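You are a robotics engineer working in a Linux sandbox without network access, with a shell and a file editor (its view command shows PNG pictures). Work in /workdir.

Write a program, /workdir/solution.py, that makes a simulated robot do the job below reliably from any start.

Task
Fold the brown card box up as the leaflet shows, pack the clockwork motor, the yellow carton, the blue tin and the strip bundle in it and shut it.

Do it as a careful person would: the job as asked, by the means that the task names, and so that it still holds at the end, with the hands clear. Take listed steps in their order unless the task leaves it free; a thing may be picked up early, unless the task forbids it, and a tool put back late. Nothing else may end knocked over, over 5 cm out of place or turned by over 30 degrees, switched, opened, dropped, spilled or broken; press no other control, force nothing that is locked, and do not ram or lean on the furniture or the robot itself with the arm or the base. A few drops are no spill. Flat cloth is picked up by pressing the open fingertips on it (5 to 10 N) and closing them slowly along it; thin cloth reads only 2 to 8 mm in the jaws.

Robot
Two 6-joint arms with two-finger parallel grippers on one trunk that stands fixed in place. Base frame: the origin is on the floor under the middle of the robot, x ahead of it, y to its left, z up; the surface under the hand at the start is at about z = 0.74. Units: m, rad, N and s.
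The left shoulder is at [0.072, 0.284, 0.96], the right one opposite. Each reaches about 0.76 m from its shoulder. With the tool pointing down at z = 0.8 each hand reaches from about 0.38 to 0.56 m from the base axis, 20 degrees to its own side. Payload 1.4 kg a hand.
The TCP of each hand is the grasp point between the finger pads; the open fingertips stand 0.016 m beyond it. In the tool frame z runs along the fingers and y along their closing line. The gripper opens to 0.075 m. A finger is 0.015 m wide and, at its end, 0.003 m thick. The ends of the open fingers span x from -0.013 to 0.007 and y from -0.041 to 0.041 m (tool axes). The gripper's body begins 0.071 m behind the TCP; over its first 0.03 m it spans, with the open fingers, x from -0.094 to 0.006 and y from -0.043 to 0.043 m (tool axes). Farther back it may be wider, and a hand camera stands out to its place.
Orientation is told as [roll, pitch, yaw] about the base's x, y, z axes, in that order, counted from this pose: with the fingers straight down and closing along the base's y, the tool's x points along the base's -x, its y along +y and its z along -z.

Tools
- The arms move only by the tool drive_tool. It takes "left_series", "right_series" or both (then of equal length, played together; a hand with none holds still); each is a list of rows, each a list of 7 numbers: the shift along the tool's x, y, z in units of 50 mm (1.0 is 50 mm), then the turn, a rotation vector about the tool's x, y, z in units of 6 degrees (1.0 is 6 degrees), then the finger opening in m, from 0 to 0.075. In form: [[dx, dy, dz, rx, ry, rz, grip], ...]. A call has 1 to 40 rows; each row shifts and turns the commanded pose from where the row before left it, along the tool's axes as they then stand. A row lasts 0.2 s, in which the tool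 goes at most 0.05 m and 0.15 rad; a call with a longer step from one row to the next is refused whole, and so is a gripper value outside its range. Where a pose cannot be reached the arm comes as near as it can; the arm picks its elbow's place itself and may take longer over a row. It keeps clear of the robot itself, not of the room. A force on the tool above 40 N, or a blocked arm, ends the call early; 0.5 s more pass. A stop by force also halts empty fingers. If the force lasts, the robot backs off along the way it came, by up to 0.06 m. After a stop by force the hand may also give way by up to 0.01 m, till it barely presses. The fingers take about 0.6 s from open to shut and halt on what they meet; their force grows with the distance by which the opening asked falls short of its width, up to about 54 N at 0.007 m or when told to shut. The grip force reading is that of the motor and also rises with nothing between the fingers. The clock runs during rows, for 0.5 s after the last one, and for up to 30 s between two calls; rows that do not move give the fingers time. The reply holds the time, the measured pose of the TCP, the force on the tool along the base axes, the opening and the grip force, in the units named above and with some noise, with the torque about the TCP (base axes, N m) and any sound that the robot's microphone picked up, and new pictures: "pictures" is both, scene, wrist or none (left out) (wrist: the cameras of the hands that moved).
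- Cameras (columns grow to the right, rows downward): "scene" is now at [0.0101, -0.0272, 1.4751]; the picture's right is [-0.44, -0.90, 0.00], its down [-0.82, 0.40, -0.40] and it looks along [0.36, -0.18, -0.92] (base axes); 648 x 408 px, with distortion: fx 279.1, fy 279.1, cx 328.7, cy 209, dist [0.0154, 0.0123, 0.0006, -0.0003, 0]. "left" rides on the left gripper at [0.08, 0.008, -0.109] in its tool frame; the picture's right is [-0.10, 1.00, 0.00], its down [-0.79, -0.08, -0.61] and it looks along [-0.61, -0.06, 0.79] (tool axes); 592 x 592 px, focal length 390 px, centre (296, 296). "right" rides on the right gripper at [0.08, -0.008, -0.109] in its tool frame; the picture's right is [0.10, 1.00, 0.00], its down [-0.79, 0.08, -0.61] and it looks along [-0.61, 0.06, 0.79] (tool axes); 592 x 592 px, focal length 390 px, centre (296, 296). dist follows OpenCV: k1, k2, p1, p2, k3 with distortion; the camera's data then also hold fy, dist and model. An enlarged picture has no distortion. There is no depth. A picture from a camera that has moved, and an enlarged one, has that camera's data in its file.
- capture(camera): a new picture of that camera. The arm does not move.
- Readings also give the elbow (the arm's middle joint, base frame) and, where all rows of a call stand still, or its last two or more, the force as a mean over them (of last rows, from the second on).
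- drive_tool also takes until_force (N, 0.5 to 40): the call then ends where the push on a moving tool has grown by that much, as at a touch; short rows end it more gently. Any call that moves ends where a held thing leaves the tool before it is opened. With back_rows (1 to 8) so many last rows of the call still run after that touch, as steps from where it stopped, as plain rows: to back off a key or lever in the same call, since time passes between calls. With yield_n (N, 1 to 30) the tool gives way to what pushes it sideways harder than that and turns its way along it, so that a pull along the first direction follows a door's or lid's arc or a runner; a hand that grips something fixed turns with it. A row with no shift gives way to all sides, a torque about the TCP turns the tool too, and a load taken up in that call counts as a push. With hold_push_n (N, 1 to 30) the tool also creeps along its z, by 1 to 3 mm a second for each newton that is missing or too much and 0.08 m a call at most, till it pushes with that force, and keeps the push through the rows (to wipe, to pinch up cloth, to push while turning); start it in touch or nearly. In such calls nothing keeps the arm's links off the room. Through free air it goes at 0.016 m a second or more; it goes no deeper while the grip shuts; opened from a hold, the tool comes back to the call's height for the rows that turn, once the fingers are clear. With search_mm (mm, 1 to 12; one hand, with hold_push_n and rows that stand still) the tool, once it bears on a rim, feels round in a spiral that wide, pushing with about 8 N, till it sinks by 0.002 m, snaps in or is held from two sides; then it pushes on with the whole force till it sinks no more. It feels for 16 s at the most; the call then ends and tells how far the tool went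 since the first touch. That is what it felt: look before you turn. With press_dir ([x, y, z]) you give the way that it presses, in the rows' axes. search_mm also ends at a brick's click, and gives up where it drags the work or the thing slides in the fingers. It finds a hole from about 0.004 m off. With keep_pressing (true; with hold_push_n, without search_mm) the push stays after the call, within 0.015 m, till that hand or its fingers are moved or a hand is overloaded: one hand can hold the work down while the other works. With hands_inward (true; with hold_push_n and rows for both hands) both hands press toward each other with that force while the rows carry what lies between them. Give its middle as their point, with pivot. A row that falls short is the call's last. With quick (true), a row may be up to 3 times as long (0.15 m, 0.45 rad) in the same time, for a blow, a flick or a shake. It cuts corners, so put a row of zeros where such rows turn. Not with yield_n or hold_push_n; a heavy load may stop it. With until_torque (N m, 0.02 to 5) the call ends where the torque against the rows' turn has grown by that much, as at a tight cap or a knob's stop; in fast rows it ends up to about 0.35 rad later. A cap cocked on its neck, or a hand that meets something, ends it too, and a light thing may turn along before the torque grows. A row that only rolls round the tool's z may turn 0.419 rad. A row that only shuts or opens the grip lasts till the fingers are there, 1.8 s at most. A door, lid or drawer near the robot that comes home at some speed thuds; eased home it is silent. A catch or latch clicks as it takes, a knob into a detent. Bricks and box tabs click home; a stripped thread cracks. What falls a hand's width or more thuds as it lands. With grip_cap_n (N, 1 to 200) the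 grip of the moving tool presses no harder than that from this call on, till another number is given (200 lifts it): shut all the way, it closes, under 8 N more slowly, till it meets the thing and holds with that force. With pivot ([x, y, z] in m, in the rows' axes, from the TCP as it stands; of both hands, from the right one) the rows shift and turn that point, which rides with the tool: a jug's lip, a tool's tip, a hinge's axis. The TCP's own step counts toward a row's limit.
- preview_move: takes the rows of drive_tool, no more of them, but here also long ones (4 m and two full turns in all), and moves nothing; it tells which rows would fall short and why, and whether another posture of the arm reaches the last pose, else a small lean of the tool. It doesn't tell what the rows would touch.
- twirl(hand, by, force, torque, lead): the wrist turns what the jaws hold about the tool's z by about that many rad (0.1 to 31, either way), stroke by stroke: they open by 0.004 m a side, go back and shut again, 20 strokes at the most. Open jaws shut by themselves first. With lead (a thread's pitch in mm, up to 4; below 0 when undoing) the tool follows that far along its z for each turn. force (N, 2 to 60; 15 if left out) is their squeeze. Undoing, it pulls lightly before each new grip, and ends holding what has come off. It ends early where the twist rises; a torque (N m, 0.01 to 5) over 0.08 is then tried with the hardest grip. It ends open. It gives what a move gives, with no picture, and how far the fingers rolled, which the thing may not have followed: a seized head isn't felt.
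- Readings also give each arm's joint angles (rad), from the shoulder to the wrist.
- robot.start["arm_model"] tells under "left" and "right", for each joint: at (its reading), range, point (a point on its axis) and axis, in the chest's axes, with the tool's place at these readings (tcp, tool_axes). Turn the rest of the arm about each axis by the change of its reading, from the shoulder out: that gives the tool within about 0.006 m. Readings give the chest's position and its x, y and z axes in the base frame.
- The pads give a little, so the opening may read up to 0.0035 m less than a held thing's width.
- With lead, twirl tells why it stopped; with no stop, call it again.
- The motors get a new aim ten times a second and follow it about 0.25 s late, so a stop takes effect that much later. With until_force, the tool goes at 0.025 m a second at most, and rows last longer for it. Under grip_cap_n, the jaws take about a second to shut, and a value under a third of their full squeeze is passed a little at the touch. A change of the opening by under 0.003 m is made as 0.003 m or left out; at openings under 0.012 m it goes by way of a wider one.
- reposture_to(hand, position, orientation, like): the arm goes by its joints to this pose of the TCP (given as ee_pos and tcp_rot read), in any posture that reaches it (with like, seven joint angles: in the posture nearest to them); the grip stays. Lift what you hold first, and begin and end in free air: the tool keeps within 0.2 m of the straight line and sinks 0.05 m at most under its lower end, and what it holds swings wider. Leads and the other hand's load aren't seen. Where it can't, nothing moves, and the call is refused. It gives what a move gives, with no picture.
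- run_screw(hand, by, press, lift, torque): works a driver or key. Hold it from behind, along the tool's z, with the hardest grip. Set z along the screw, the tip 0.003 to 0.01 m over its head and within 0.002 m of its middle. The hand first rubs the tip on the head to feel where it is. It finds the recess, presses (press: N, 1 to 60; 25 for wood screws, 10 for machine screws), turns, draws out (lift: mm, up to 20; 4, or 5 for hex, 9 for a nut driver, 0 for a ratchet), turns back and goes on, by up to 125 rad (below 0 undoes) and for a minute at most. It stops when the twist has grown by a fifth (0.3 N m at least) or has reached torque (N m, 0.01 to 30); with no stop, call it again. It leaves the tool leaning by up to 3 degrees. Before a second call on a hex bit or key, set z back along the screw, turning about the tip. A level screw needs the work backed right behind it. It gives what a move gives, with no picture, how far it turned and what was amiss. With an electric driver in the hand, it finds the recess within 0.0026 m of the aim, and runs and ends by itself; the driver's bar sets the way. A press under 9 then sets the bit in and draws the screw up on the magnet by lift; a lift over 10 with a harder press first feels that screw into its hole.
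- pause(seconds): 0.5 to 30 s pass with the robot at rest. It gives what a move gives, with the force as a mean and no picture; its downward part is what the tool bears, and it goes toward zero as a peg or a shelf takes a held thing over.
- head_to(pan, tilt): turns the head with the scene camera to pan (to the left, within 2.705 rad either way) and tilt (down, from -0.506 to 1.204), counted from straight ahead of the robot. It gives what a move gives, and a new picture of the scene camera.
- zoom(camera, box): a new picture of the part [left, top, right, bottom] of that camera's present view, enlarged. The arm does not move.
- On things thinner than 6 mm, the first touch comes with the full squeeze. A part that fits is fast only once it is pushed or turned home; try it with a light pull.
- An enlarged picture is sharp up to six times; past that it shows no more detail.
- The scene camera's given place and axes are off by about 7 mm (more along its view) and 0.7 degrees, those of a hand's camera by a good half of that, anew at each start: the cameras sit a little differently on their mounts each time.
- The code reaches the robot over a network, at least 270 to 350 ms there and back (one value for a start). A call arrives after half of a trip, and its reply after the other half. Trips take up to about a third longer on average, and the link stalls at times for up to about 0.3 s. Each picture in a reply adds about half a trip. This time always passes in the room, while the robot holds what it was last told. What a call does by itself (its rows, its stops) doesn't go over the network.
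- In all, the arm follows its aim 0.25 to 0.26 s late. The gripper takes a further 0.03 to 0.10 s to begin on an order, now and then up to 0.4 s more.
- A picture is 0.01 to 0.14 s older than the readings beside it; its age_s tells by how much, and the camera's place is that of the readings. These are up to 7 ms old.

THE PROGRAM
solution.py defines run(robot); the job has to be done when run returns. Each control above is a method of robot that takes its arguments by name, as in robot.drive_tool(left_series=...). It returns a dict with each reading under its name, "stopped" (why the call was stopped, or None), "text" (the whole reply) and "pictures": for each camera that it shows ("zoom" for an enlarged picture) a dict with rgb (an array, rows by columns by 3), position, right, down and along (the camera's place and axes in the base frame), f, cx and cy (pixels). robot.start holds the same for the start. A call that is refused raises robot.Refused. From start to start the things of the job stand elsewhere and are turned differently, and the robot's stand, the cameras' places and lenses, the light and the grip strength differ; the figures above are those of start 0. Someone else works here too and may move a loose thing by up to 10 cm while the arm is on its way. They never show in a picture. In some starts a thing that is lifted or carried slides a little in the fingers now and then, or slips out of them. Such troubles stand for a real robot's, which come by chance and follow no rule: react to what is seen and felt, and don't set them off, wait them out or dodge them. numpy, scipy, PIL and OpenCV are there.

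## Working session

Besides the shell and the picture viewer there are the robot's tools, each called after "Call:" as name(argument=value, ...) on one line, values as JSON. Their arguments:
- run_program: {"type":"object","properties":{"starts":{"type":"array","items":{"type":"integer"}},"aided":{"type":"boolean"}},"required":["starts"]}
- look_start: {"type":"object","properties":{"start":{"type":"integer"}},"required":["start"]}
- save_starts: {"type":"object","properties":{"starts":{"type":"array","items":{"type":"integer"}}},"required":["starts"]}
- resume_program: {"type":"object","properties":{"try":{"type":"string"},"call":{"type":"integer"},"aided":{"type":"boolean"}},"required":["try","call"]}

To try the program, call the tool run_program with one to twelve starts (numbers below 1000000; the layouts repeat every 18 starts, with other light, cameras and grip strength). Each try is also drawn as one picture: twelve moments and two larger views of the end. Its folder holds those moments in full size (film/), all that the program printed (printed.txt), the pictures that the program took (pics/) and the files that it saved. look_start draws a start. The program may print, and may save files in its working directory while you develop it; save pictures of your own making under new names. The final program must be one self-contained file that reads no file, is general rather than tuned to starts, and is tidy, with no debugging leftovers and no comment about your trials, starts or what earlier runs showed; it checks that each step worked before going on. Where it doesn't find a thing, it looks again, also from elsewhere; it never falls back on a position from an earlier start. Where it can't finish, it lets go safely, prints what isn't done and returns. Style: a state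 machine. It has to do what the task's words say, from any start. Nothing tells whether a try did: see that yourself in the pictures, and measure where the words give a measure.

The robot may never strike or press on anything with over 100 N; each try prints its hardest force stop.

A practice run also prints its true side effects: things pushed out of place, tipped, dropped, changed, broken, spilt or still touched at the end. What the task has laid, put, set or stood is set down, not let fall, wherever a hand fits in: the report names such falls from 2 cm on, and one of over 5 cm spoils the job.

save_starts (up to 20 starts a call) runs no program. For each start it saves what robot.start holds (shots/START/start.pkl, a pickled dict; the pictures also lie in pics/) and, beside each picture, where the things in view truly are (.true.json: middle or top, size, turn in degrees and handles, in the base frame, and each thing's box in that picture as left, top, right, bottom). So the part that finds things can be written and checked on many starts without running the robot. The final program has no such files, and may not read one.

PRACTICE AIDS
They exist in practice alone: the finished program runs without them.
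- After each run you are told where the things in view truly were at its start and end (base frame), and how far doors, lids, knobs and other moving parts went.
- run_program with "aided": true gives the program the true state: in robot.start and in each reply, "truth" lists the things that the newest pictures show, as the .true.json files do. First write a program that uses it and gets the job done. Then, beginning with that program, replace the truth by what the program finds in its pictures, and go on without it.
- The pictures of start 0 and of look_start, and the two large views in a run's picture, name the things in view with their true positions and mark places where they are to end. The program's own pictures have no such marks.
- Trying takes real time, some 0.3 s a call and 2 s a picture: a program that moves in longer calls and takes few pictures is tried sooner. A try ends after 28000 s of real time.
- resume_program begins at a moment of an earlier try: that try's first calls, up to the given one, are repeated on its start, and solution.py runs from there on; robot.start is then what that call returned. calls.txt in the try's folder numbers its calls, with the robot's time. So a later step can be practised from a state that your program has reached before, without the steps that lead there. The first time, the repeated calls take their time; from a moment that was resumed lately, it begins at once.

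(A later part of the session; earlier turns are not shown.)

```bash
cd /workdir && cat prog/1_kin.py prog/2_box.py prog/3_see.py
```

```text
import re
from collections import Counter, namedtuple
from contextlib import contextmanager
from functools import partial

import cv2
import numpy as np
from scipy import ndimage
from scipy.optimize import least_squares
from scipy.spatial import cKDTree
from scipy.spatial.transform import Rotation as Rot

# ---------------------------------------------------------------- arm model

HANDS = ('left', 'right')
SIDE = {'left': 1.0, 'right': -1.0}
TABLE = 0.74
UPPER, FORE, FORE_BEND, WRIST, HAND, OFFSET, TIP = 0.264, 0.2522, 0.2402, 0.0739, 0.1665, 0.044, 0.016
Q_LOW = np.array([-2.583, -1.535, 0.035, -1.535, 0.035, -2.059])
Q_HIGH = np.array([3.019, 2.059, 3.054, 1.535, 3.106, 2.059])
STIFFNESS = np.array([75.0, 75.0, 75.0, 10.5, 10.5, 10.5])
FLEX = np.array([1.0, 1.0, 1.5, 10.0, 10.0, 10.0]) / 1000
DOWN = np.diag([-1.0, 1.0, -1.0])
X, Y, Z = np.eye(3)


def unit(v):
    v = np.asarray(v, float)
    return v / np.linalg.norm(v)


def rot(axis, angle):
    x, y, z = unit(axis)
    K = np.array([[0, -z, y], [z, 0, -x], [-y, x, 0]])
    return np.eye(3) + np.sin(angle) * K + (1 - np.cos(angle)) * K @ K


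def turn(axis, degrees):
    return rot(axis, np.radians(degrees))


def rotvec(R):
    return Rot.from_matrix(R).as_rotvec()


def matrix(v):
    return Rot.from_rotvec(v).as_matrix()


def fk(hand, q):
    """Fingertip position, tool axes, and the joints' places and axes."""
    s = SIDE[hand]
    out = np.array([np.cos(q[0]), -s * np.sin(q[0]), 0.0])
    across = np.array([-out[1], out[0], 0.0])

    def link(angle):
        return out * np.sin(angle) + Z * np.cos(angle)

    shoulder = np.array([0.06, 0.3 * s, 0.96]) + 0.02 * out
    elbow = shoulder + UPPER * link(q[1])
    wrist = elbow + FORE * link(q[1] + q[2] - FORE_BEND)
    pitch = q[1] + q[2] + q[3]
    knuckle = wrist + WRIST * link(pitch)
    R = np.column_stack([link(pitch + np.pi / 2), across, link(pitch)])
    axes = [-s * Z, across, across, across, -s * R[:, 0]]
    R = R @ rot(X, -s * (q[4] - np.pi / 2)) @ rot(Z, -s * q[5])
    places = np.array([shoulder - 0.02 * out, shoulder, elbow, wrist, knuckle, knuckle])
    return knuckle + (HAND + TIP) * R[:, 2] + OFFSET * R[:, 0], R, places, np.array(axes + [-s * R[:, 2]])


def ik(hand, p, R):
    """Joint angles for a fingertip pose and the least room left to a joint's end (below 0: out of reach)."""
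    s = SIDE[hand]
    z = R[:, 2]
    knuckle = p - (HAND + TIP) * z - OFFSET * R[:, 0] - np.array([0.06, 0.3 * s, 0.96])
    azimuth = np.arctan2(knuckle[1], knuckle[0])
    out = np.array([np.cos(azimuth), np.sin(azimuth), 0.0])
    across = np.array([-out[1], out[0], 0.0])
    pitch = np.arctan2(z @ out, z[2]) % (2 * np.pi)
    lean = np.arcsin(np.clip(-z @ across, -1, 1))
    frame = np.column_stack([out * np.cos(pitch) - Z * np.sin(pitch), across, out * np.sin(pitch) + Z * np.cos(pitch)])
    rest = (frame @ rot(X, lean)).T @ R
    a = knuckle @ out - 0.02 - WRIST * np.sin(pitch)
    b = knuckle[2] - WRIST * np.cos(pitch)
    c = (a * a + b * b - UPPER ** 2 - FORE ** 2) / (2 * UPPER * FORE)
    bend = np.arccos(np.clip(c, -1, 1))
    lift = np.arctan2(a, b) - np.arctan2(FORE * np.sin(bend), UPPER + FORE * np.cos(bend))
    q = np.array([-s * azimuth, lift, bend + FORE_BEND, pitch - lift - bend - FORE_BEND, np.pi / 2 - s * lean,
                  -s * np.arctan2(rest[1, 0], rest[0, 0])])
    return q, min((q - Q_LOW).min(), (Q_HIGH - q).min(), bend - 0.15 if c < 1 else 0.85 - c)


def jacobian(hand, q):
    p, _, places, axes = fk(hand, q)
    return np.vstack([np.cross(axes, p - places).T, axes.T])


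LEVERS = {hand: jacobian(hand, ik(hand, np.array([0.45, 0.24 * SIDE[hand], 0.75]), DOWN)[0])[:3] for hand in HANDS}


def base_shift(hand, offset):
    """How far an arm stands from its place: it is set up so that its joints' offsets cancel on the table before it."""
    return (0.0043, 0, 0.0057) - LEVERS[hand] @ offset


def holding_torque(hand, q):
    """Joint torques that bear the arm's own weight."""
    p, R, places, axes = fk(hand, q)
    masses = [(1, 1.5, (places[1] + places[2]) / 2), (2, 1.0, (places[2] + places[3]) / 2),
              (3, 0.85, places[4]), (5, 0.8, p + R @ [-0.03, 0, -0.126])]
    torque = np.zeros(6)
    for last, mass, middle in masses:
        torque[:last + 1] += 9.81 * mass * np.cross(axes, middle - places)[:last + 1, 2]
    return torque


# Capsules round the links: link, two ends and radius (mm). Link 3 is the hand, link 4 a finger.
LINKS = [(0, (0, 0, 0), (0, 0, 264), 45), (0, (0, 0, 250), (0, 0, 264), 90), (1, (-61, -8, 36), (6, 5, 242), 37), (2, (0, -9, -17), (-9, 0, 8), 49),
         (2, (-69, 0, 73), (5, 0, 62), 35), (3, (-44, 0, -166), (-44, 0, -126), 28), (3, (-84, -42, -102), (-84, 42, -116), 10),
         (3, (-5, -38, -106), (-5, 38, -106), 10), (3, (83, 0, -143), (-20, 0, -144), 6), (3, (84, 0, -126), (95, 0, -140), 21),
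         (4, (0, 0, -2), (0, 14, -78), 6), (4, (-6, 0, -6), (-66, 10, -84), 6)]


def capsules(hand, q, opening):
    p, R, places, axes = fk(hand, q)
    frames = []
    for a, b in zip(places[1:4], places[2:5]):
        z = unit(b - a)
        frames.append((a, np.column_stack([np.cross(axes[1], z), axes[1], z])))
    frames.append((p, R))
    out = []
    for link, a, b, radius in LINKS:
        for m in (1, -1) if link == 4 else (1,):
            origin, M = frames[min(link, 3)]
            origin = origin + (link == 4) * m * opening / 2 * M[:, 1]
            out.append(np.r_[origin + M @ np.multiply(a, (1, m, 1)) / 1000, origin + M @ np.multiply(b, (1, m, 1)) / 1000, radius / 1000])
    return np.array(out)


def clearance(one, two):
    d1, d2 = (one[:, 3:6] - one[:, :3])[:, None], (two[:, 3:6] - two[:, :3])[None]
    r = one[:, None, :3] - two[None, :, :3]
    a, e = (d1 * d1).sum(-1), (d2 * d2).sum(-1)
    f, c, b = (d2 * r).sum(-1), (d1 * r).sum(-1), (d1 * d2).sum(-1)
    s = np.clip((b * f - c * e) / (a * e - b * b + 1e-14), 0, 1)
    t = np.clip((b * s + f) / e, 0, 1)
    s = np.clip((b * t - c) / a, 0, 1)
    return (np.linalg.norm(r + d1 * s[..., None] - d2 * t[..., None], axis=-1) - one[:, None, 6] - two[None, :, 6]).min()


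def beads(parts, count=5):
    """Capsules as rows of spheres: middles and radii."""
    t = np.linspace(0, 1, count)[:, None, None]
    return (parts[:, :3] * (1 - t) + parts[:, 3:6] * t).reshape(-1, 3), np.tile(parts[:, 6], count)


def body_clearance(parts):
    """The room between an arm and the robot's body: its plate, and the columns that the arms stand on."""
    middles, radii = beads(parts[2:])
    gaps = middles[:, ::2] - (0.17, 0.882)
    plate = np.linalg.norm(np.maximum(gaps, 0), axis=1) + np.minimum(gaps.max(1), 0)
    column = np.linalg.norm([middles[:, 0] - 0.06, np.abs(middles[:, 1]) - 0.3, np.maximum(middles[:, 2] - 0.96, 0)], axis=0) - 0.055
    return (np.minimum(plate, column) - radii).min()


# ---------------------------------------------------------------- box model
# Box axes (mm): origin on the table under the middle of the base, y toward the lid, z up.

CARD = 3.0


def mirrored(points):
    return points + [(-x, y) for x, y in points[::-1]]


def make_panels():
    """Each panel's parent, a point on its crease, the crease's axis and its outline on the flat blank."""
    panels = {
        'base': (None, (0, 0), (1, 0), mirrored([(91.5, -81.5), (91.5, 81.5)])),
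        'front': ('base', (0, -81.5), (-1, 0), mirrored([(93, -136.7), (93, -81.5)])),
        'top': ('front', (0, -136.7), (-1, 0), mirrored([(89.4, -143.3), (89.4, -136.7)])),
        'inner': ('top', (0, -143.3), (-1, 0), mirrored([(33, -197), (35, -200), (66, -200), (68, -197), (87.2, -197), (89.3, -143.3)])),
        'back': ('base', (0, 81.5), (1, 0), mirrored([(92.8, 81.5), (92.8, 136.7)])),
        'lid': ('back', (0, 136.7), (1, 0), mirrored([(88, 136.7), (88, 289.7)])),
        'flap': ('lid', (0, 289.7), (1, 0), mirrored([(83, 289.7), (70.4, 335.8)])),
    }
    side = [(91.5, -78.3), (146.8, -78.3), (146.8, 78.3), (91.5, 78.3)]
    ear = [(94.8, 78.3), (145, 78.3), (145, 118.5), (135.4, 138), (94.8, 138)]
    wing = [(87, 143.3), (97, 145.8), (106, 151.5), (113.7, 160.4), (123, 173.8), (134, 194.2), (134, 263.8), (87, 283.3)]
    for s, name in ((1, 'near'), (-1, 'far')):
        panels[name] = ('base', (s * 91.5, 0), (0, -s), [(s * x, y) for x, y in side[::s]])
        panels[name + ' back ear'] = (name, (0, 78.3), (1, 0), [(s * x, y) for x, y in ear[::s]])
        panels[name + ' front ear'] = (name, (0, -78.3), (-1, 0), [(s * x, -y) for x, y in ear[::-s]])
        panels[name + ' wing'] = ('lid', (s * 87, 0), (0, -s), [(s * x, y) for x, y in wing[::s]])
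    return panels


PANELS = make_panels()


def inside(polygon, points):
    a = np.asarray(polygon, float)
    b = np.roll(a, -1, 0)
    x, y = points[:, :1], points[:, 1:2]
    crossing = ((a[:, 1] > y) != (b[:, 1] > y)) & (x < a[:, 0] + (y - a[:, 1]) * (b - a)[:, 0] / ((b - a)[:, 1] + 1e-9))
    return crossing.sum(1) % 2 == 1


def cut_edges(name, step=5.0):
    """Points along a panel's cut edges on the flat blank, with their outward normals."""
    corners = np.array(PANELS[name][3], float)
    points, normals = [], []
    for a, b in zip(corners, np.roll(corners, -1, 0)):
        length = np.linalg.norm(b - a)
        along = (b - a) / length
        for s in np.arange(2.5, length - 2, step):
            points.append(a + s * along)
            normals.append((along[1], -along[0]))
    points, normals = np.reshape(points, (-1, 2)), np.reshape(normals, (-1, 2))
    joined = np.any([inside(panel[3], points + 0.8 * normals) for panel in PANELS.values()], 0)
    return points[~joined], normals[~joined]


EDGES = {name: cut_edges(name) for name in PANELS}


class Box:
    """Where the box stands and how far each crease is folded (degrees)."""

    def __init__(self, x, y, yaw, angles=None):
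        self.pose = np.array([x, y, yaw], float)
        self.origin = np.array([x, y, TABLE])
        self.R = turn(Z, yaw)
        self.angles = dict.fromkeys(PANELS, 0.0) | (angles or {})

    def folded(self, angles):
        return Box(*self.pose, self.angles | angles)

    def at(self, x, y, z):
        return self.origin + self.R @ [x, y, z] / 1000

    def local(self, p):
        return (p - self.origin) @ self.R * 1000

    def frame(self, name):
        """Rotation and shift that take a panel's points from the flat blank (m) to the room."""
        parent, pivot, axis, _ = PANELS[name]
        if parent is None:
            return self.R, self.origin
        R, shift = self.frame(parent)
        fold, pivot = turn([*axis, 0], self.angles[name]), np.array([*pivot, CARD / 2]) / 1000
        return R @ fold, shift + R @ (pivot - fold @ pivot)

    def on(self, name, points):
        R, shift = self.frame(name)
        return np.asarray(points, float) @ R.T / 1000 + shift

    def tool(self, yaw, about_x=0.0, about_y=0.0):
        """Tool axes: fingers down, camera on the box's +x, turned by yaw, then tilted about the box's axes."""
        return self.R @ turn(Y, about_y) @ turn(X, about_x) @ turn(Z, yaw + 180) @ DOWN


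# ---------------------------------------------------------------- pictures

LEAFLET = 0.185


class View:
    """A picture with its camera. The rows of axes are the picture's right, its down and its line of sight."""

    def __init__(self, picture, gain):
        self.rgb = np.asarray(picture['rgb'], np.float32) * np.float32(gain)
        self.position = np.array(picture['position'], float)
        self.axes = matrix(rotvec(np.array([picture[k] for k in ('right', 'down', 'along')], float)))
        self.focal = np.array([picture['f'], picture.get('fy', picture['f'])])
        self.centre = np.array([picture['cx'], picture['cy']], float)
        self.dist = picture.get('dist')
        self.size = np.array(self.rgb.shape[1::-1])

    def moved(self, change):
        view = object.__new__(View)
        view.__dict__.update(self.__dict__, position=self.position + change[:3], axes=self.axes @ matrix(change[3:6]).T)
        return view

    def project(self, points):
        local = (points - self.position) @ self.axes.T
        xy = local[..., :2] / np.maximum(local[..., 2:], 1e-3)
        if self.dist is not None:
            k1, k2, p1, p2, k3 = self.dist
            x, y = xy[..., 0], xy[..., 1]
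            r2 = x * x + y * y
            radial = 1 + r2 * (k1 + r2 * (k2 + r2 * k3))
            xy = np.stack([x * radial + 2 * p1 * x * y + p2 * (r2 + 2 * x * x), y * radial + p1 * (r2 + 2 * y * y) + 2 * p2 * x * y], -1)
        return self.centre + self.focal * xy

    def ray(self, pixel):
        return unit(np.r_[(np.asarray(pixel) - self.centre) / self.focal, 1.0] @ self.axes)

    def shows(self, pixels, margin=3):
        return ((pixels > margin) & (pixels < self.size - margin)).all(-1)

    def sample(self, pixels):
        at = np.clip(pixels - 0.5, -9, 2000).astype(np.float32)
        return cv2.remap(self.rgb, at[..., 0], at[..., 1], cv2.INTER_LINEAR)


def white_balance(camera, picture):
    """Gains that turn grey things grey: the walls and arms for the head camera, the gripper's body for a hand's."""
    rgb = np.asarray(picture['rgb'], float)
    pixels = rgb.reshape(-1, 3)
    bright = pixels.sum(1) > np.percentile(pixels.sum(1), 75)
    grey = np.median(pixels[bright], 0) if camera == 'scene' else rgb[510:, 130:460].mean((0, 1))
    return grey.mean() / grey


def warmth(rgb):
    """About 0.16 on the brown card, 0 on the robot and -0.1 on the table."""
    return (rgb[..., 0] - rgb[..., 2]) / (rgb.sum(-1) + 10)


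def is_card(rgb):
    red, green, blue = np.moveaxis(rgb, -1, 0)
    return (warmth(rgb) > 0.09) & (warmth(rgb) < 0.27) & (green > blue + 0.25 * (red - blue)) & (green < red + 3)


def is_table(rgb):
    red, green, blue = np.moveaxis(rgb, -1, 0)
    return (warmth(rgb) < -0.045) & (green > red + 0.3 * (blue - red))


def table_grid(cell, x_range=(0.05, 0.85), y_range=(-0.75, 0.7), height=0.0):
    x, y = np.meshgrid(np.arange(*x_range, cell), np.arange(*y_range, cell), indexing='ij')
    return np.stack([x, y, np.full_like(x, TABLE + height)], -1)


def find_blank(view, cell=0.006):
    """The flat blank's place, roughly, by laying its outline over the table seen from above."""
    grid = table_grid(cell, (-0.3, 1.15), (-0.8, 0.8))
    rgb = view.sample(view.project(grid))
    evidence = is_card(rgb).astype(np.float32) - (warmth(rgb) < -0.04)
    half = int(0.37 / cell)
    best = (0.0, None)
    for yaw in range(0, 360, 3):
        mask = np.zeros((2 * half + 1,) * 2, np.uint8)
        for panel in PANELS.values():
            corners = np.array(panel[3]) @ turn(Z, yaw)[:2, :2].T / 1000 / cell + half
            cv2.fillPoly(mask, [np.round(corners[:, ::-1] * 16).astype(np.int32)], 1, shift=4)
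        pattern = 2.0 * mask - cv2.dilate(mask, np.ones((7, 7), np.uint8))
        score = cv2.matchTemplate(evidence, pattern.astype(np.float32), cv2.TM_CCORR) / mask.sum()
        i, j = np.unravel_index(score.argmax(), score.shape)
        if score[i, j] > best[0]:
            best = (score[i, j], Box(*grid[i + half, j + half, :2], yaw))
    return best[1] if best[0] > 0.55 else None


def blank_outline(box):
    points = np.vstack([EDGES[name][0] for name in PANELS])
    normals = np.vstack([EDGES[name][1] for name in PANELS])
    free = ~np.any([inside(panel[3], points + 4 * normals) for panel in PANELS.values()], 0)
    return box.on('base', np.c_[points[free], np.full(free.sum(), CARD)]), np.c_[normals[free], np.zeros(free.sum())] @ box.R.T


def image_normals(view, points, outward, tangent):
    pixels = view.project(points)
    along = view.project(points + 0.001 * tangent) - pixels
    normals = along[:, ::-1] * [1, -1] / (np.linalg.norm(along, axis=1, keepdims=True) + 1e-9)
    return pixels, normals * np.sign(((view.project(points + 0.001 * outward) - pixels) * normals).sum(1, keepdims=True))


def card_rim(view, pixels, normals, reach):
    """Along each normal, the place where card gives way to table, and whether there is one."""
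    steps = np.arange(-reach - 4, reach + 10.1, 0.5)
    rgb = view.sample(pixels[:, None] + normals[:, None] * steps[:, None])
    warm = warmth(rgb)
    fall = -ndimage.gaussian_filter1d(rgb[..., 0] - rgb[..., 2], 1.5, axis=1, order=1)
    fits = (np.roll(warm, 6, 1) > 0.09) & (np.min([np.roll(warm, -k, 1) for k in (6, 10, 14, 19)], 0) < -0.035)
    score = np.where(fits & (np.abs(steps) <= reach), fall, 0)
    rows, k = np.arange(len(pixels)), np.clip(score.argmax(1), 1, len(steps) - 2)
    before, peak, after = fall[rows, k - 1], fall[rows, k], fall[rows, k + 1]
    offset = steps[k] + 0.5 * np.clip((before - after) / (2 * (before - 2 * peak + after) - 1e-9), -1, 1)
    return pixels + normals * offset[:, None], (score[rows, k] > 1.5) & view.shows(pixels)


def locate_camera(view, box, reaches, spread):
    """Shift and turn of the camera that lay the flat blank's outline on the picture, with their weight matrix."""
    points, outward = blank_outline(box)
    change = np.zeros(6)
    for reach in reaches:
        pixels, normals = image_normals(view.moved(change), points, outward, np.cross(Z, outward))
        rim, found = card_rim(view, pixels, normals, reach)
        if found.sum() < 40:
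            return None

        def misfit(x):
            return np.r_[((view.moved(x).project(points[found]) - rim[found]) * normals[found]).sum(1), x / spread]

        fit = least_squares(misfit, change, loss='cauchy', f_scale=max(reach / 5, 0.6), x_scale=0.002, max_nfev=12)
        change = fit.x
    if np.percentile(np.abs(fit.fun), 70) > 0.8:
        return None
    return change, fit.jac[:-6].T @ fit.jac[:-6]


def table_extent(view, cell=0.002):
    """The table's near edge (x) and its left end (y). An edge that the robot's own plate hides counts as lying under it."""
    grid = table_grid(cell, y_range=(-0.9, 0.9))
    blue = cv2.morphologyEx(is_table(view.sample(view.project(grid))).astype(np.uint8), cv2.MORPH_OPEN, np.ones((7, 7), np.uint8))
    labels, _ = ndimage.label(blue)
    seen = (np.bincount(labels.ravel()) > 1500)[labels] & (labels > 0)
    middle = seen[:, np.abs(grid[0, :, 1] + 0.05) < 0.35]
    first = np.percentile(grid[middle.argmax(0)[middle.any(0)], 0, 0], 20)
    return (1.028 * first if first > 0.207 else 0.15), np.percentile(grid[seen][:, 1], 99.9)


def find_leaflet(view, hidden, cell=0.005):
    """The middle of the leaflet's foot and its yaw: table before it and on both flanks, paper beyond it."""
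    grid = table_grid(cell, (0.3, 1.0), (-0.8, 0.7))
    pixels = view.project(grid)
    rgb = view.sample(pixels)
    covered = cv2.remap(hidden.astype(np.uint8), *np.moveaxis(pixels, -1, 0).astype(np.float32), cv2.INTER_NEAREST) > 0
    evidence = np.where(is_table(rgb), 1, np.where(is_card(rgb) | covered, 0, -1)).astype(np.float32)
    offsets = np.stack(np.meshgrid(np.arange(-20, 21), np.arange(-52, 53), indexing='ij'), -1) * cell
    best = (-np.inf, None)
    for yaw in np.arange(-18, 18.1, 1.5):
        beyond, along = np.moveaxis(offsets @ turn(Z, yaw)[:2, :2], -1, 0)
        flank = (np.abs(along) > LEAFLET + 0.015) & (np.abs(along) < LEAFLET + 0.06) & (beyond > 0)
        pattern = (np.abs(beyond) < 0.022) * (3.0 * flank - np.clip(beyond / cell, -1, 1) * (np.abs(along) < LEAFLET))
        score = cv2.matchTemplate(evidence, pattern.astype(np.float32), cv2.TM_CCORR)
        i, j = np.unravel_index(score.argmax(), score.shape)
        if score[i, j] > best[0]:
            best = (score[i, j], Box(*grid[i + 20, j + 52, :2], yaw))
    return best[1]


# ---------------------------------------------------------------- the things to pack

SIZES = {'clockwork motor': (64, 42, 22), 'yellow carton': (62, 42, 22), 'blue tin': (47, 47, 22), 'strip bundle': (89, 13, 17)}
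COLOURED_FROM = {'blue tin': 16, 'strip bundle': 5}


def colour_of(name, rgb):
    red, green, blue = np.moveaxis(rgb / (rgb.sum(-1, keepdims=True) + 10), -1, 0)
    return {'clockwork motor': (red > 0.42) & (green < 0.275),
            'yellow carton': (blue < 0.175) & (green > 0.33),
            'blue tin': (blue > 0.415) & (red < 0.235) & (green < 0.31),
            'strip bundle': (green > red + 0.07) & (green > blue + 0.05)}[name]


def corners_of(size):
    """A thing's corners round the middle of its foot (mm). One that is as wide as long is round."""
    length, width, height = size
    if length == width:
        rim = [(length / 2 * np.cos(a), length / 2 * np.sin(a)) for a in np.arange(16) * np.pi / 8]
    else:
        rim = mirrored([(length / 2, -width / 2), (length / 2, width / 2)])
    return np.array([(x, y, z) for x, y in rim for z in (0, height)])


def rim_of(size):
    """Points round the edge of a thing's top (mm)."""
    top = corners_of(size)[1::2]
    return np.vstack([top + t * (np.roll(top, 1, 0) - top) for t in np.arange(0, 1, len(top) / 48)])


class Thing(Box):
    """Where a thing lies, and its length, width and height as it lies there (mm)."""

    def __init__(self, size, x, y, yaw):
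        super().__init__(x, y, yaw)
        self.size = size

    def rim(self, scale=1):
        return self.on('base', rim_of(self.size) * (scale, scale, 1))

    def distance(self, points):
        """How far points lie outside its outline (mm); below zero inside."""
        rounding = self.size[0] / 2 * (self.size[0] == self.size[1])
        beyond = np.abs(self.local(points)[..., :2]) - np.divide(self.size[:2], 2) + rounding
        return np.linalg.norm(beyond.clip(0), axis=-1) + beyond.max(-1).clip(max=0) - rounding


def silhouette(view, points, corner, shape):
    mask = np.zeros(shape, np.uint8)
    pixels = np.clip(np.round((view.project(points) - corner - 0.5) * 16), -1e5, 1e5).astype(np.int32)
    return cv2.fillConvexPoly(mask, cv2.convexHull(pixels), 1, shift=4)


def spot_thing(view, name, plausible):
    """The largest patch of a thing's colour that lies at a plausible place: that place, and the patch's pixels."""
    scale = view.focal[0] / (view.position[2] - TABLE) / 1000
    mask = colour_of(name, cv2.GaussianBlur(view.rgb, (0, 0), 0.6 + 0.4 * scale)).astype(np.uint8)
    mask = cv2.morphologyEx(mask, cv2.MORPH_OPEN, np.ones((2 + int(1.5 * scale),) * 2, np.uint8))
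    labels, count = ndimage.label(cv2.dilate(mask, np.ones((int(36 * scale) + 1,) * 2, np.uint8)))
    labels *= mask
    areas = np.bincount(labels.ravel(), minlength=count + 1)[1:]
    for label in np.argsort(-areas)[:5]:
        pixels = np.argwhere(labels == label + 1)[:, ::-1]
        ray = view.ray(pixels.mean(0) + 0.5)
        distance = (TABLE + SIZES[name][2] / 1500 - view.position[2]) / min(ray[2], -0.05)
        place = view.position + distance * ray
        if areas[label] * (1000 * distance / view.focal[0]) ** 2 > 0.1 * np.prod(SIZES[name][:2]) and plausible(place):
            return place, pixels
    return None


def screens(box, eye, place):
    """The corners of the box's panels that have the eye on one side and the place on the other."""
    for name, panel in PANELS.items():
        R, shift = box.frame(name)
        if np.prod(([eye, place] - shift) @ R[:, 2]) < 0:
            yield box.on(name, panel[3] @ np.eye(2, 3))


def measure_thing(view, name, sizes, plausible, box):
    """A thing, with the one of the sizes that suits best, and the share of its outline that is in view; or None."""
    found = spot_thing(view, name, plausible)
    if found is None:
        return None
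    place, pixels = found
    margin = int(0.05 * view.focal[0] / np.linalg.norm(place - view.position)) + 4
    low, high = np.maximum(pixels.min(0) - margin, 0), pixels.max(0) + margin
    rgb = view.rgb[low[1]:high[1], low[0]:high[0]]
    patch = cv2.fillConvexPoly(np.zeros(rgb.shape[:2], np.uint8), cv2.convexHull((pixels - low).astype(np.int32)), 1)
    screened = np.any([silhouette(view, corners, low, patch.shape) for corners in screens(box, view.position, place)], 0)
    fill = np.where(patch, 1.0, np.where(screened, 0.0, np.where(is_table(rgb) | is_card(rgb), -1.0, -0.3)))

    def fit(size):
        corners = corners_of(size)
        corners[::2, 2] = COLOURED_FROM.get(name, 0)

        def cover(pose):
            return silhouette(view, Box(*pose).on('base', corners), low, patch.shape)

        def score(pose):
            return float((cover(pose) * fill).sum())

        pose = max((np.r_[place[:2], yaw] for yaw in range(0, 180, 12)), key=score)
        for step in (6, 3, 1.5, 0.7):
            ways = np.diag([0.001, 0.001, 1.0]) @ turn(Z, -pose[2]) * step
            while (better := max([pose, *(pose + ways), *(pose - ways)], key=score)) is not pose:
                pose = better
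        whole = cv2.contourArea(cv2.convexHull(view.project(Box(*pose).on('base', corners)).astype(np.float32)))
        return score(pose), Thing(size, *pose), float((cover(pose) * patch).sum()) / (whole + 1)

    return max(map(fit, sizes), key=lambda result: result[0])[1:]
```

```bash
cd /workdir && cat prog/4_fit.py prog/5_arm.py
```

```text
# ---------------------------------------------------------------- measuring the box

SLABS = {name: np.array([(x, y, z) for x, y in panel[3] if y > -199 for z in (0, CARD)]) for name, panel in PANELS.items()}
FLUTES = {name: (np.c_[points, np.full(len(points), CARD / 2)][abs(normals[:, 0]) > 0.5], normals[abs(normals[:, 0]) > 0.5] @ np.eye(2, 3))
          for name, (points, normals) in EDGES.items()}


def shape_of(angles):
    """The panels' corners, and points and normals of the cut edges that show their flutes, in the box's axes (m)."""
    box = Box(0, 0, 0, angles)
    corners, points, normals = [], [], []
    for name in PANELS:
        R, shift = box.frame(name)
        corners.append(SLABS[name] @ R.T / 1000 + shift)
        points.append(FLUTES[name][0] @ R.T / 1000 + shift)
        normals.append(FLUTES[name][1] @ R.T)
    return np.vstack(corners), np.cumsum([len(c) for c in corners])[:-1], np.vstack(points), np.vstack(normals)


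def fluting(rgb, card, scale):
    """How strongly the brightness ripples in all directions near card: it does on a cut edge, but not on a crease or a shadow."""
    down, right = np.gradient(scale * np.log(cv2.GaussianBlur(rgb.sum(-1), (0, 0), 0.6 * scale) + 30))
    a, b, c = (cv2.GaussianBlur(product, (0, 0), 1.5 * scale) for product in (down * down, down * right, right * right))
    ripple = np.sqrt(np.maximum((a + c) / 2 - np.hypot((a - c) / 2, b), 0))
    near = cv2.dilate(card.astype(np.uint8), np.ones((int(2 * scale) * 2 + 3,) * 2, np.uint8))
    grain = np.median(ripple[card]) if card.any() else 0
    return (np.clip(4 * ripple - 6 * grain, 0, 0.3) * near).astype(np.float32)


class Sight:
    """What one picture says about the box: where card is, where it is not, and where cut edges are."""

    def __init__(self, view, hidden, leaflet):
        self.view = view
        self.scale = view.focal[0] / np.linalg.norm(view.position - [0.4, 0, TABLE]) / 1000
        rgb = cv2.GaussianBlur(view.rgb, (0, 0), 0.7)
        closed = cv2.morphologyEx(rgb, cv2.MORPH_CLOSE, np.ones((int(2.5 * self.scale) * 2 + 3,) * 2, np.uint8))
        dark = (1 - rgb.sum(-1) / (closed.sum(-1) + 1)) * is_card(closed)
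        table = is_table(rgb)
        self.fill = np.where(is_card(rgb) | (dark > 0.3) & ~table, 1.0, np.where(table, -1.0, np.where(hidden, 0.0, -0.4))).astype(np.float32)
        paper = silhouette(view, leaflet.on('base', [(z / 4, y, z) for y in (-195, 195) for z in (4, 330)]), 0, table.shape) > 0
        self.fill[paper] = np.minimum(self.fill[paper], 0)
        self.cut = cv2.GaussianBlur(fluting(view.rgb, is_card(rgb), self.scale) * ~paper, (0, 0), 0.8 * self.scale)

    def covered(self, shape, pose):
        pixels = self.view.project(shape[0] @ turn(Z, pose[2]).T + [*pose[:2], 0])
        mask = np.zeros(self.fill.shape, np.uint8)
        for corners in np.split(np.clip(np.round((pixels - 0.5) * 16), -1e5, 1e5).astype(np.int32), shape[1]):
            cv2.fillConvexPoly(mask, cv2.convexHull(corners), 1, shift=4)
        return mask

    def score(self, shape, pose):
        """How well a box of this shape at this pose explains the picture, in square mm."""
        R = turn(Z, pose[2])
        points = shape[2] @ R.T + [*pose[:2], 0]
        towards = self.view.position - points
        facing = np.clip(3 * (towards * (shape[3] @ R.T)).sum(1) / np.linalg.norm(towards, axis=1), 0, 1)
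        at = (self.view.project(points) - 0.5).astype(np.float32)[None]
        edges = cv2.remap(self.cut, at[..., 0], at[..., 1], cv2.INTER_LINEAR)[0] @ facing
        return float(np.vdot(self.fill, self.covered(shape, pose).astype(np.float32))) / self.scale ** 2 + 80 * edges

    def misfit(self, box):
        """The share of the box's outline that lies on table, or that has card just outside it."""
        mask = self.covered(shape_of(box.angles), box.pose)
        near, far = (np.ones((int(k * self.scale) * 2 + 1,) * 2, np.uint8) for k in (4, 10))
        inner, outer = cv2.erode(mask, near) > cv2.erode(mask, far), cv2.dilate(mask, far) > cv2.dilate(mask, near)
        return ((self.fill[inner] == -1).sum() + (self.fill[outer] == 1).sum()) / (np.abs(self.fill[inner]) == 1).sum().clip(1)

    def search(self, box, reach=0.12, spin=32):
        """The best pose on a wide grid round the one given."""
        shape, steps = shape_of(box.angles), np.arange(-reach, reach + 0.001, 0.015)
        poses = [box.pose + (dx, dy, da) for dx in steps for dy in steps for da in range(-spin, spin + 1, 8)]
        return Box(*max(poses, key=lambda pose: self.score(shape, pose)), box.angles)

    def fit(self, box, groups):
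        """Settles the box's pose and some of its angles. A group gives the ranges of creases that are tried together."""
        names = [name for group in groups for name in group]
        low, high = np.array([(-9, 9), (-9, 9), (-999, 999)] + [span for group in groups for span in group.values()]).T
        first = np.r_[box.pose, [box.angles[name] for name in names]]
        units = np.r_[0.001, 0.001, 0.3, np.ones(len(names))]
        known = {}

        def as_box(values):
            return Box(*values[:3], box.angles | dict(zip(names, values[3:])))

        def merit(values):
            key = tuple(values[3:])
            if key not in known:
                known[key] = shape_of(as_box(values).angles)
            return self.score(known[key], values[:3]) - 0.25 * np.abs((values - first) / units).sum()

        def climb(values, axes, steps):
            best = merit(values)
            for step in steps:
                while True:
                    start = values
                    for way in np.diag(units * step)[axes]:
                        for other in np.clip([values + way, values - way], low, high):
                            if (score := merit(other)) > best:
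                                best, values = score, other
                    if values is start:
                        break
                    while (score := merit(other := np.clip(2 * values - start, low, high))) > best:
                        best, start, values = score, values, other
            return values

        def scan(values, group):
            axes = [3 + names.index(name) for name in group]
            step = 2 * len(axes)
            spans = [np.arange(low[k] + (values[k] - low[k]) % step, high[k] + 0.1, step) for k in axes]
            grid = np.stack(np.meshgrid(*spans), -1).reshape(-1, len(axes))
            tries = np.tile(values, (len(grid) + 1, 1))
            tries[1:, axes] = grid
            return max(tries, key=merit)

        values = climb(first, slice(None), (4,))
        for steps in ((4, 2), (2, 1, 0.5)):
            for group in groups:
                values = scan(values, group)
            values = climb(values, slice(None), steps)
        return as_box(values)


# ---------------------------------------------------------------- arms

OPEN = 0.075
FREE = (0, 0, 0)


class Failed(Exception):
    """A step did not work out; it may name an earlier state that has to be done again."""

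    def __init__(self, why, redo=None):
        super().__init__(why)
        self.redo = redo


class Goal:
    """A true fingertip pose, the opening, and the force with which the hand is to push there."""

    def __init__(self, p, R, grip=0.0, force=FREE):
        self.p, self.R, self.grip, self.force = np.array(p, float), R, grip, np.array(force, float)

    def but(self, shift=(0, 0, 0), **changes):
        return Goal(**(dict(p=self.p + shift, R=self.R, grip=self.grip, force=self.force) | changes))

    def toward(self, other, t):
        return Goal(self.p + t * (other.p - self.p), matrix(t * rotvec(other.R @ self.R.T)) @ self.R,
                    self.grip + t * (other.grip - self.grip), self.force + t * (other.force - self.force))


def above(goal, height, **changes):
    return goal.but(shift=(0, 0, height), force=FREE, **changes)


def with_approach(*goals):
    return [*goals, *[above(goal, 0.09) for goal in goals]]


class Arm:
    """Turns true poses into commands, and readings into true poses, with the arm's measured faults."""

    def __init__(self, hand, reply):
        self.hand = hand
        self.offset = np.zeros(6)
        self.mount = np.zeros(6)
        self.bias = np.zeros(3)
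        self.rebase(reply)

    def reading(self, reply):
        R = Rot.from_euler('xyz', reply[self.hand + '_tcp_rot']).as_matrix() @ DOWN
        return np.array(reply[self.hand + '_ee_pos']) + TIP * R[:, 2], R

    def rebase(self, reply):
        self.command = self.reading(reply)
        self.update(reply)
        self.goal = Goal(self.p, self.R, self.opening * (self.opening > 0.012))

    def update(self, reply):
        self.q = ik(self.hand, *self.reading(reply))[0]
        self.opening = reply[self.hand + '_opening']
        torque = STIFFNESS * (ik(self.hand, *self.command)[0] - self.q)
        self.sag = FLEX * (holding_torque(self.hand, self.q) + torque)
        self.p, self.R = fk(self.hand, self.q + self.offset - self.sag)[:2]
        self.p -= self.bias
        self.force = np.linalg.lstsq(jacobian(self.hand, self.q)[:3].T / [[4], [4], [4], [1], [1], [1]], torque / [4, 4, 4, 1, 1, 1], rcond=None)[0]

    def joints_for(self, goal):
        q = ik(self.hand, goal.p + self.bias, goal.R)[0]
        torque = jacobian(self.hand, q)[:3].T @ goal.force
        return q - self.offset + FLEX * (holding_torque(self.hand, q) + torque) + torque / STIFFNESS

    def command_for(self, goal):
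        """Where a joint would pass its end, the fingertips keep their place and the hand gives up some of its attitude."""
        q = self.joints_for(goal)
        within = np.clip(q, Q_LOW + 0.005, Q_HIGH - 0.005)
        if (q != within).any() and np.abs(q - within).max() < 0.35:
            q = self.joints_for(goal.but(R=fk(self.hand, within)[1] @ fk(self.hand, q)[1].T @ goal.R))
            q = np.clip(q, Q_LOW + 0.005, Q_HIGH - 0.005)
        return fk(self.hand, q)[:2]

    def row(self, goal):
        (p0, R0), (p1, R1) = self.command, self.command_for(goal)
        self.command, self.goal = (p1, R1), goal
        shift = R0.T @ (p1 - TIP * R1[:, 2] - p0 + TIP * R0[:, 2])
        return [*map(float, shift / 0.05), *map(float, rotvec(R0.T @ R1) / np.radians(6)), float(np.clip(goal.grip, 0, OPEN))]

    def camera_change(self, view, q, sag, offset, mount):
        """Shift and turn from where a hand camera is read to be to where it truly is."""
        (p0, R0), (p1, R1) = fk(self.hand, q)[:2], fk(self.hand, q + offset - sag)[:2]
        position = p1 + base_shift(self.hand, offset) + R1 @ (mount[:3] + matrix(mount[3:]) @ R0.T @ (view.position - p0))
        return np.r_[position - view.position, rotvec(R1 @ matrix(mount[3:]) @ R0.T)]

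    def true_view(self, view):
        return view.moved(self.camera_change(view, self.q, self.sag, self.offset, self.mount))


class Rig:
    """Both arms, the cameras, and what is known of the room."""

    def __init__(self, robot):
        self.robot = robot
        self.reply = robot.start
        self.arms = {hand: Arm(hand, robot.start) for hand in HANDS}
        self.gain = {camera: white_balance(camera, picture) for camera, picture in robot.start['pictures'].items()}
        self.scene = View(robot.start['pictures']['scene'], self.gain['scene'])
        self.scene_change = np.zeros(6)
        self.edge, self.wall = table_extent(self.scene)
        self.wall = max(self.wall, 0.36)
        self.box = self.leaflet = None
        self.things = {}
        self.begun = Counter()
        self.clicks = self.misfit = 0

    def rows_needed(self, hand, a, b, pace, spin):
        (p0, R0), (p1, R1) = self.arms[hand].command_for(a), self.arms[hand].command_for(b)
        return max(np.linalg.norm(p1 - p0) / pace, np.linalg.norm(rotvec(R0.T @ R1)) / spin)

    def plan(self, tracks, pace, spin):
        now = {hand: self.arms[hand].goal for hand in tracks}
        rows = {hand: [] for hand in tracks}
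        for k in range(max(map(len, tracks.values()))):
            then = {hand: track[min(k, len(track) - 1)] for hand, track in tracks.items()}
            count = int(max(self.rows_needed(hand, now[hand], then[hand], pace, spin) for hand in tracks)) + 1
            for hand in tracks:
                rows[hand] += [now[hand].toward(then[hand], (i + 1) / count) for i in range(count)]
            now = then
        return rows

    def move(self, tracks, pace=0.035, spin=0.11, rest=0, carrying=False, **options):
        """Plays each hand's list of goals in step with the other's; pace and spin are per row, rest is in rows."""
        rows = {hand: goals + goals[-1:] * rest for hand, goals in self.plan(tracks, pace, spin).items()}
        holds, restarts = {hand: [arm.goal] for hand, arm in self.arms.items()}, 0
        while any(rows.values()):
            stop = self.drive({hand: goals[:40] for hand, goals in rows.items()}, options)
            if stop is None:
                rows = {hand: goals[40:] for hand, goals in rows.items()}
                continue
            row = re.search(r'row (\d+)', stop)
            restarts += 1
            if carrying or 'left the tool' not in stop or row is None or restarts > 4:
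                raise Failed('a move was cut short: ' + stop)
            rows = self.plan(holds | {hand: goals[int(row[1]) - 1:] for hand, goals in rows.items()}, pace, spin)

    def drive(self, rows, options):
        """One call of the arms' tool. Tells why it was cut short, if it was: the hands then aim at where they are."""
        before = {hand: (arm.command, arm.goal) for hand, arm in self.arms.items()}
        series = {hand + '_series': [self.arms[hand].row(goal) for goal in goals] for hand, goals in rows.items()}
        try:
            self.reply = self.robot.drive_tool(**series, **options)
        except self.robot.Refused as refusal:
            for hand, arm in self.arms.items():
                arm.command, arm.goal = before[hand]
            raise Failed(f'a move was refused: {refusal}') from refusal
        self.clicks += sum(line.count('click') for line in self.reply['text'].splitlines() if line.startswith('heard'))
        stop, short = self.reply['stopped'], [hand for hand in rows if f'{hand} hand out of reach' in self.reply['text']]
        for hand, arm in self.arms.items():
            (arm.rebase if stop or hand in short else arm.update)(self.reply)
        return stop or ('out of reach' if short else None)

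    def settle(self, hand):
        """Gives a free arm its command as a whole pose, which clears what stops and long sums of steps have left in it."""
        arm = self.arms[hand]
        p, R = arm.command
        try:
            self.reply = self.robot.reposture_to(hand=hand, position=list(map(float, p - TIP * R[:, 2])),
                                                 orientation=list(map(float, Rot.from_matrix(R @ DOWN).as_euler('xyz'))),
                                                 like=list(self.reply[hand + '_joint angles']))
        except self.robot.Refused:
            arm.rebase(self.reply)
        arm.update(self.reply)

    def touch_down(self, hand, goal):
        """Lowers the fingertips on to the surface that their goal lies on, and learns how far their height is off."""
        arm = self.arms[hand]
        for depth in (-0.002, 0.002, 0.006):
            self.move({hand: [goal.but(shift=-depth * Z, force=-1.5 * Z)]}, pace=0.012, rest=1)
            if arm.force[2] < -8:
                break
        error = np.clip(arm.p[2] - goal.p[2], -0.006, 0.009)
        arm.bias[2] += error
        arm.goal = arm.goal.but(shift=-error * Z)
        arm.update(self.reply)

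    def ease_off(self, hand):
        """Raises fingertips that bear so hard on the table that they stick to it."""
        arm = self.arms[hand]
        for _ in range(4):
            if arm.force[2] > -6.5:
                break
            arm.bias[2] += 0.001
            self.move({hand: [arm.goal]}, rest=1)

    def hand_view(self, hand):
        return View(self.robot.capture(camera=hand)['pictures'][hand], self.gain[hand])

    def aim_head(self, pan, tilt):
        self.scene = View(self.robot.head_to(pan=pan, tilt=tilt)['pictures']['scene'], self.gain['scene'])
        self.scene_change = np.zeros(6)

    def wide_view(self):
        return View(self.robot.capture(camera='scene')['pictures']['scene'], self.gain['scene']).moved(self.scene_change)

    def close_view(self, points, margin=8):
        """The head camera's enlarged picture round some points."""
        pixels = self.scene.moved(self.scene_change).project(np.asarray(points))
        low, high = np.maximum(pixels.min(0) - margin, 0), np.minimum(pixels.max(0) + margin, self.scene.size)
        picture = self.robot.zoom(camera='scene', box=[int(v) for v in (*low, *high)])['pictures']['zoom']
        return View(picture, self.gain['scene']).moved(self.scene_change)

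    def hidden(self, view):
        """Where the arms and the robot's plate stand in a picture of the head camera."""
        plate = np.array([(x, y, 0.89) for x in (0.05, 0.162) for y in (-0.42, 0.42)])
        mask = silhouette(view, plate, 0, view.rgb.shape[:2])
        for arm in self.arms.values():
            middles, radii = beads(capsules(arm.hand, arm.q + arm.offset, arm.opening), 12)
            sizes = (radii + 0.015) * view.focal[0] / np.maximum((middles - view.position) @ view.axes[2], 0.05)
            for pixel, size in zip(np.clip(view.project(middles), -1e4, 1e4), sizes):
                cv2.circle(mask, (int(pixel[0]), int(pixel[1])), int(size), 1, -1)
        return mask > 0


def calibrate(rig, box, shots):
    """Fits the blank's place and the faults of arms and cameras to the places found for the cameras."""
    spread = np.r_[1, 1, 9, np.repeat([0.005, 0.008], 3), np.tile(np.repeat([0.008, 0.04, 0.004, 0.006], 3), 2)]

    def faults(x, hand):
        own = x[9 + 12 * HANDS.index(hand):]
        return own[:6] - 0.01 * np.eye(6)[1], own[6:12]

    def misfit(x):
        centre, spin = box.origin + [x[0], x[1], 0], rot(Z, x[2])
        parts = [x / spread]
        for hand, view, q, sag, found, weight in shots:
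            change = x[3:9] if hand is None else rig.arms[hand].camera_change(view, q, sag, *faults(x, hand))
            position = box.origin + spin.T @ (view.position + change[:3] - centre)
            parts.append(weight @ np.r_[position - view.position - found[:3], rotvec(spin.T @ matrix(change[3:]) @ matrix(found[3:]).T)])
        return np.concatenate(parts)

    x = np.zeros(33)
    for loss in ('linear', 'soft_l1', 'cauchy'):
        x = least_squares(misfit, x, loss=loss, f_scale=2.0, x_scale=0.005, max_nfev=12).x
    rig.scene_change = x[3:9]
    for hand, arm in rig.arms.items():
        arm.offset, arm.mount = faults(x, hand)
        arm.bias = -base_shift(hand, arm.offset)
        arm.goal = Goal(*fk(hand, ik(hand, *arm.command)[0] + arm.offset - arm.sag)[:2], arm.goal.grip).but(shift=-arm.bias)
        arm.update(rig.reply)
    return Box(*(box.pose + (x[0], x[1], np.degrees(x[2]))))


def shot(rig, hand, view, box):
    """One picture's evidence for calibrate, or None if the blank's outline is not found in it."""
    if hand is None:
        found, play = locate_camera(view, box, (20, 8, 4, 3), np.repeat([0.01, 0.015], 3)), 1e-8 * np.eye(6)
        q = sag = None
    else:
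        found = locate_camera(view, box, (45, 25, 12, 6, 3, 3), np.repeat([0.012, 0.06], 3))
        q, sag = rig.arms[hand].q, rig.arms[hand].sag
        _, _, places, axes = fk(hand, q)
        lever = np.vstack([np.cross(axes, view.position - places).T, axes.T])
        play = lever @ lever.T * 0.0025 ** 2 + 1e-7 * np.eye(6)
    if found is None:
        return None
    spread = np.linalg.inv(found[1] + np.eye(6)) + play
    return hand, view, q, sag, found[0], np.linalg.cholesky(np.linalg.inv(spread)).T
```

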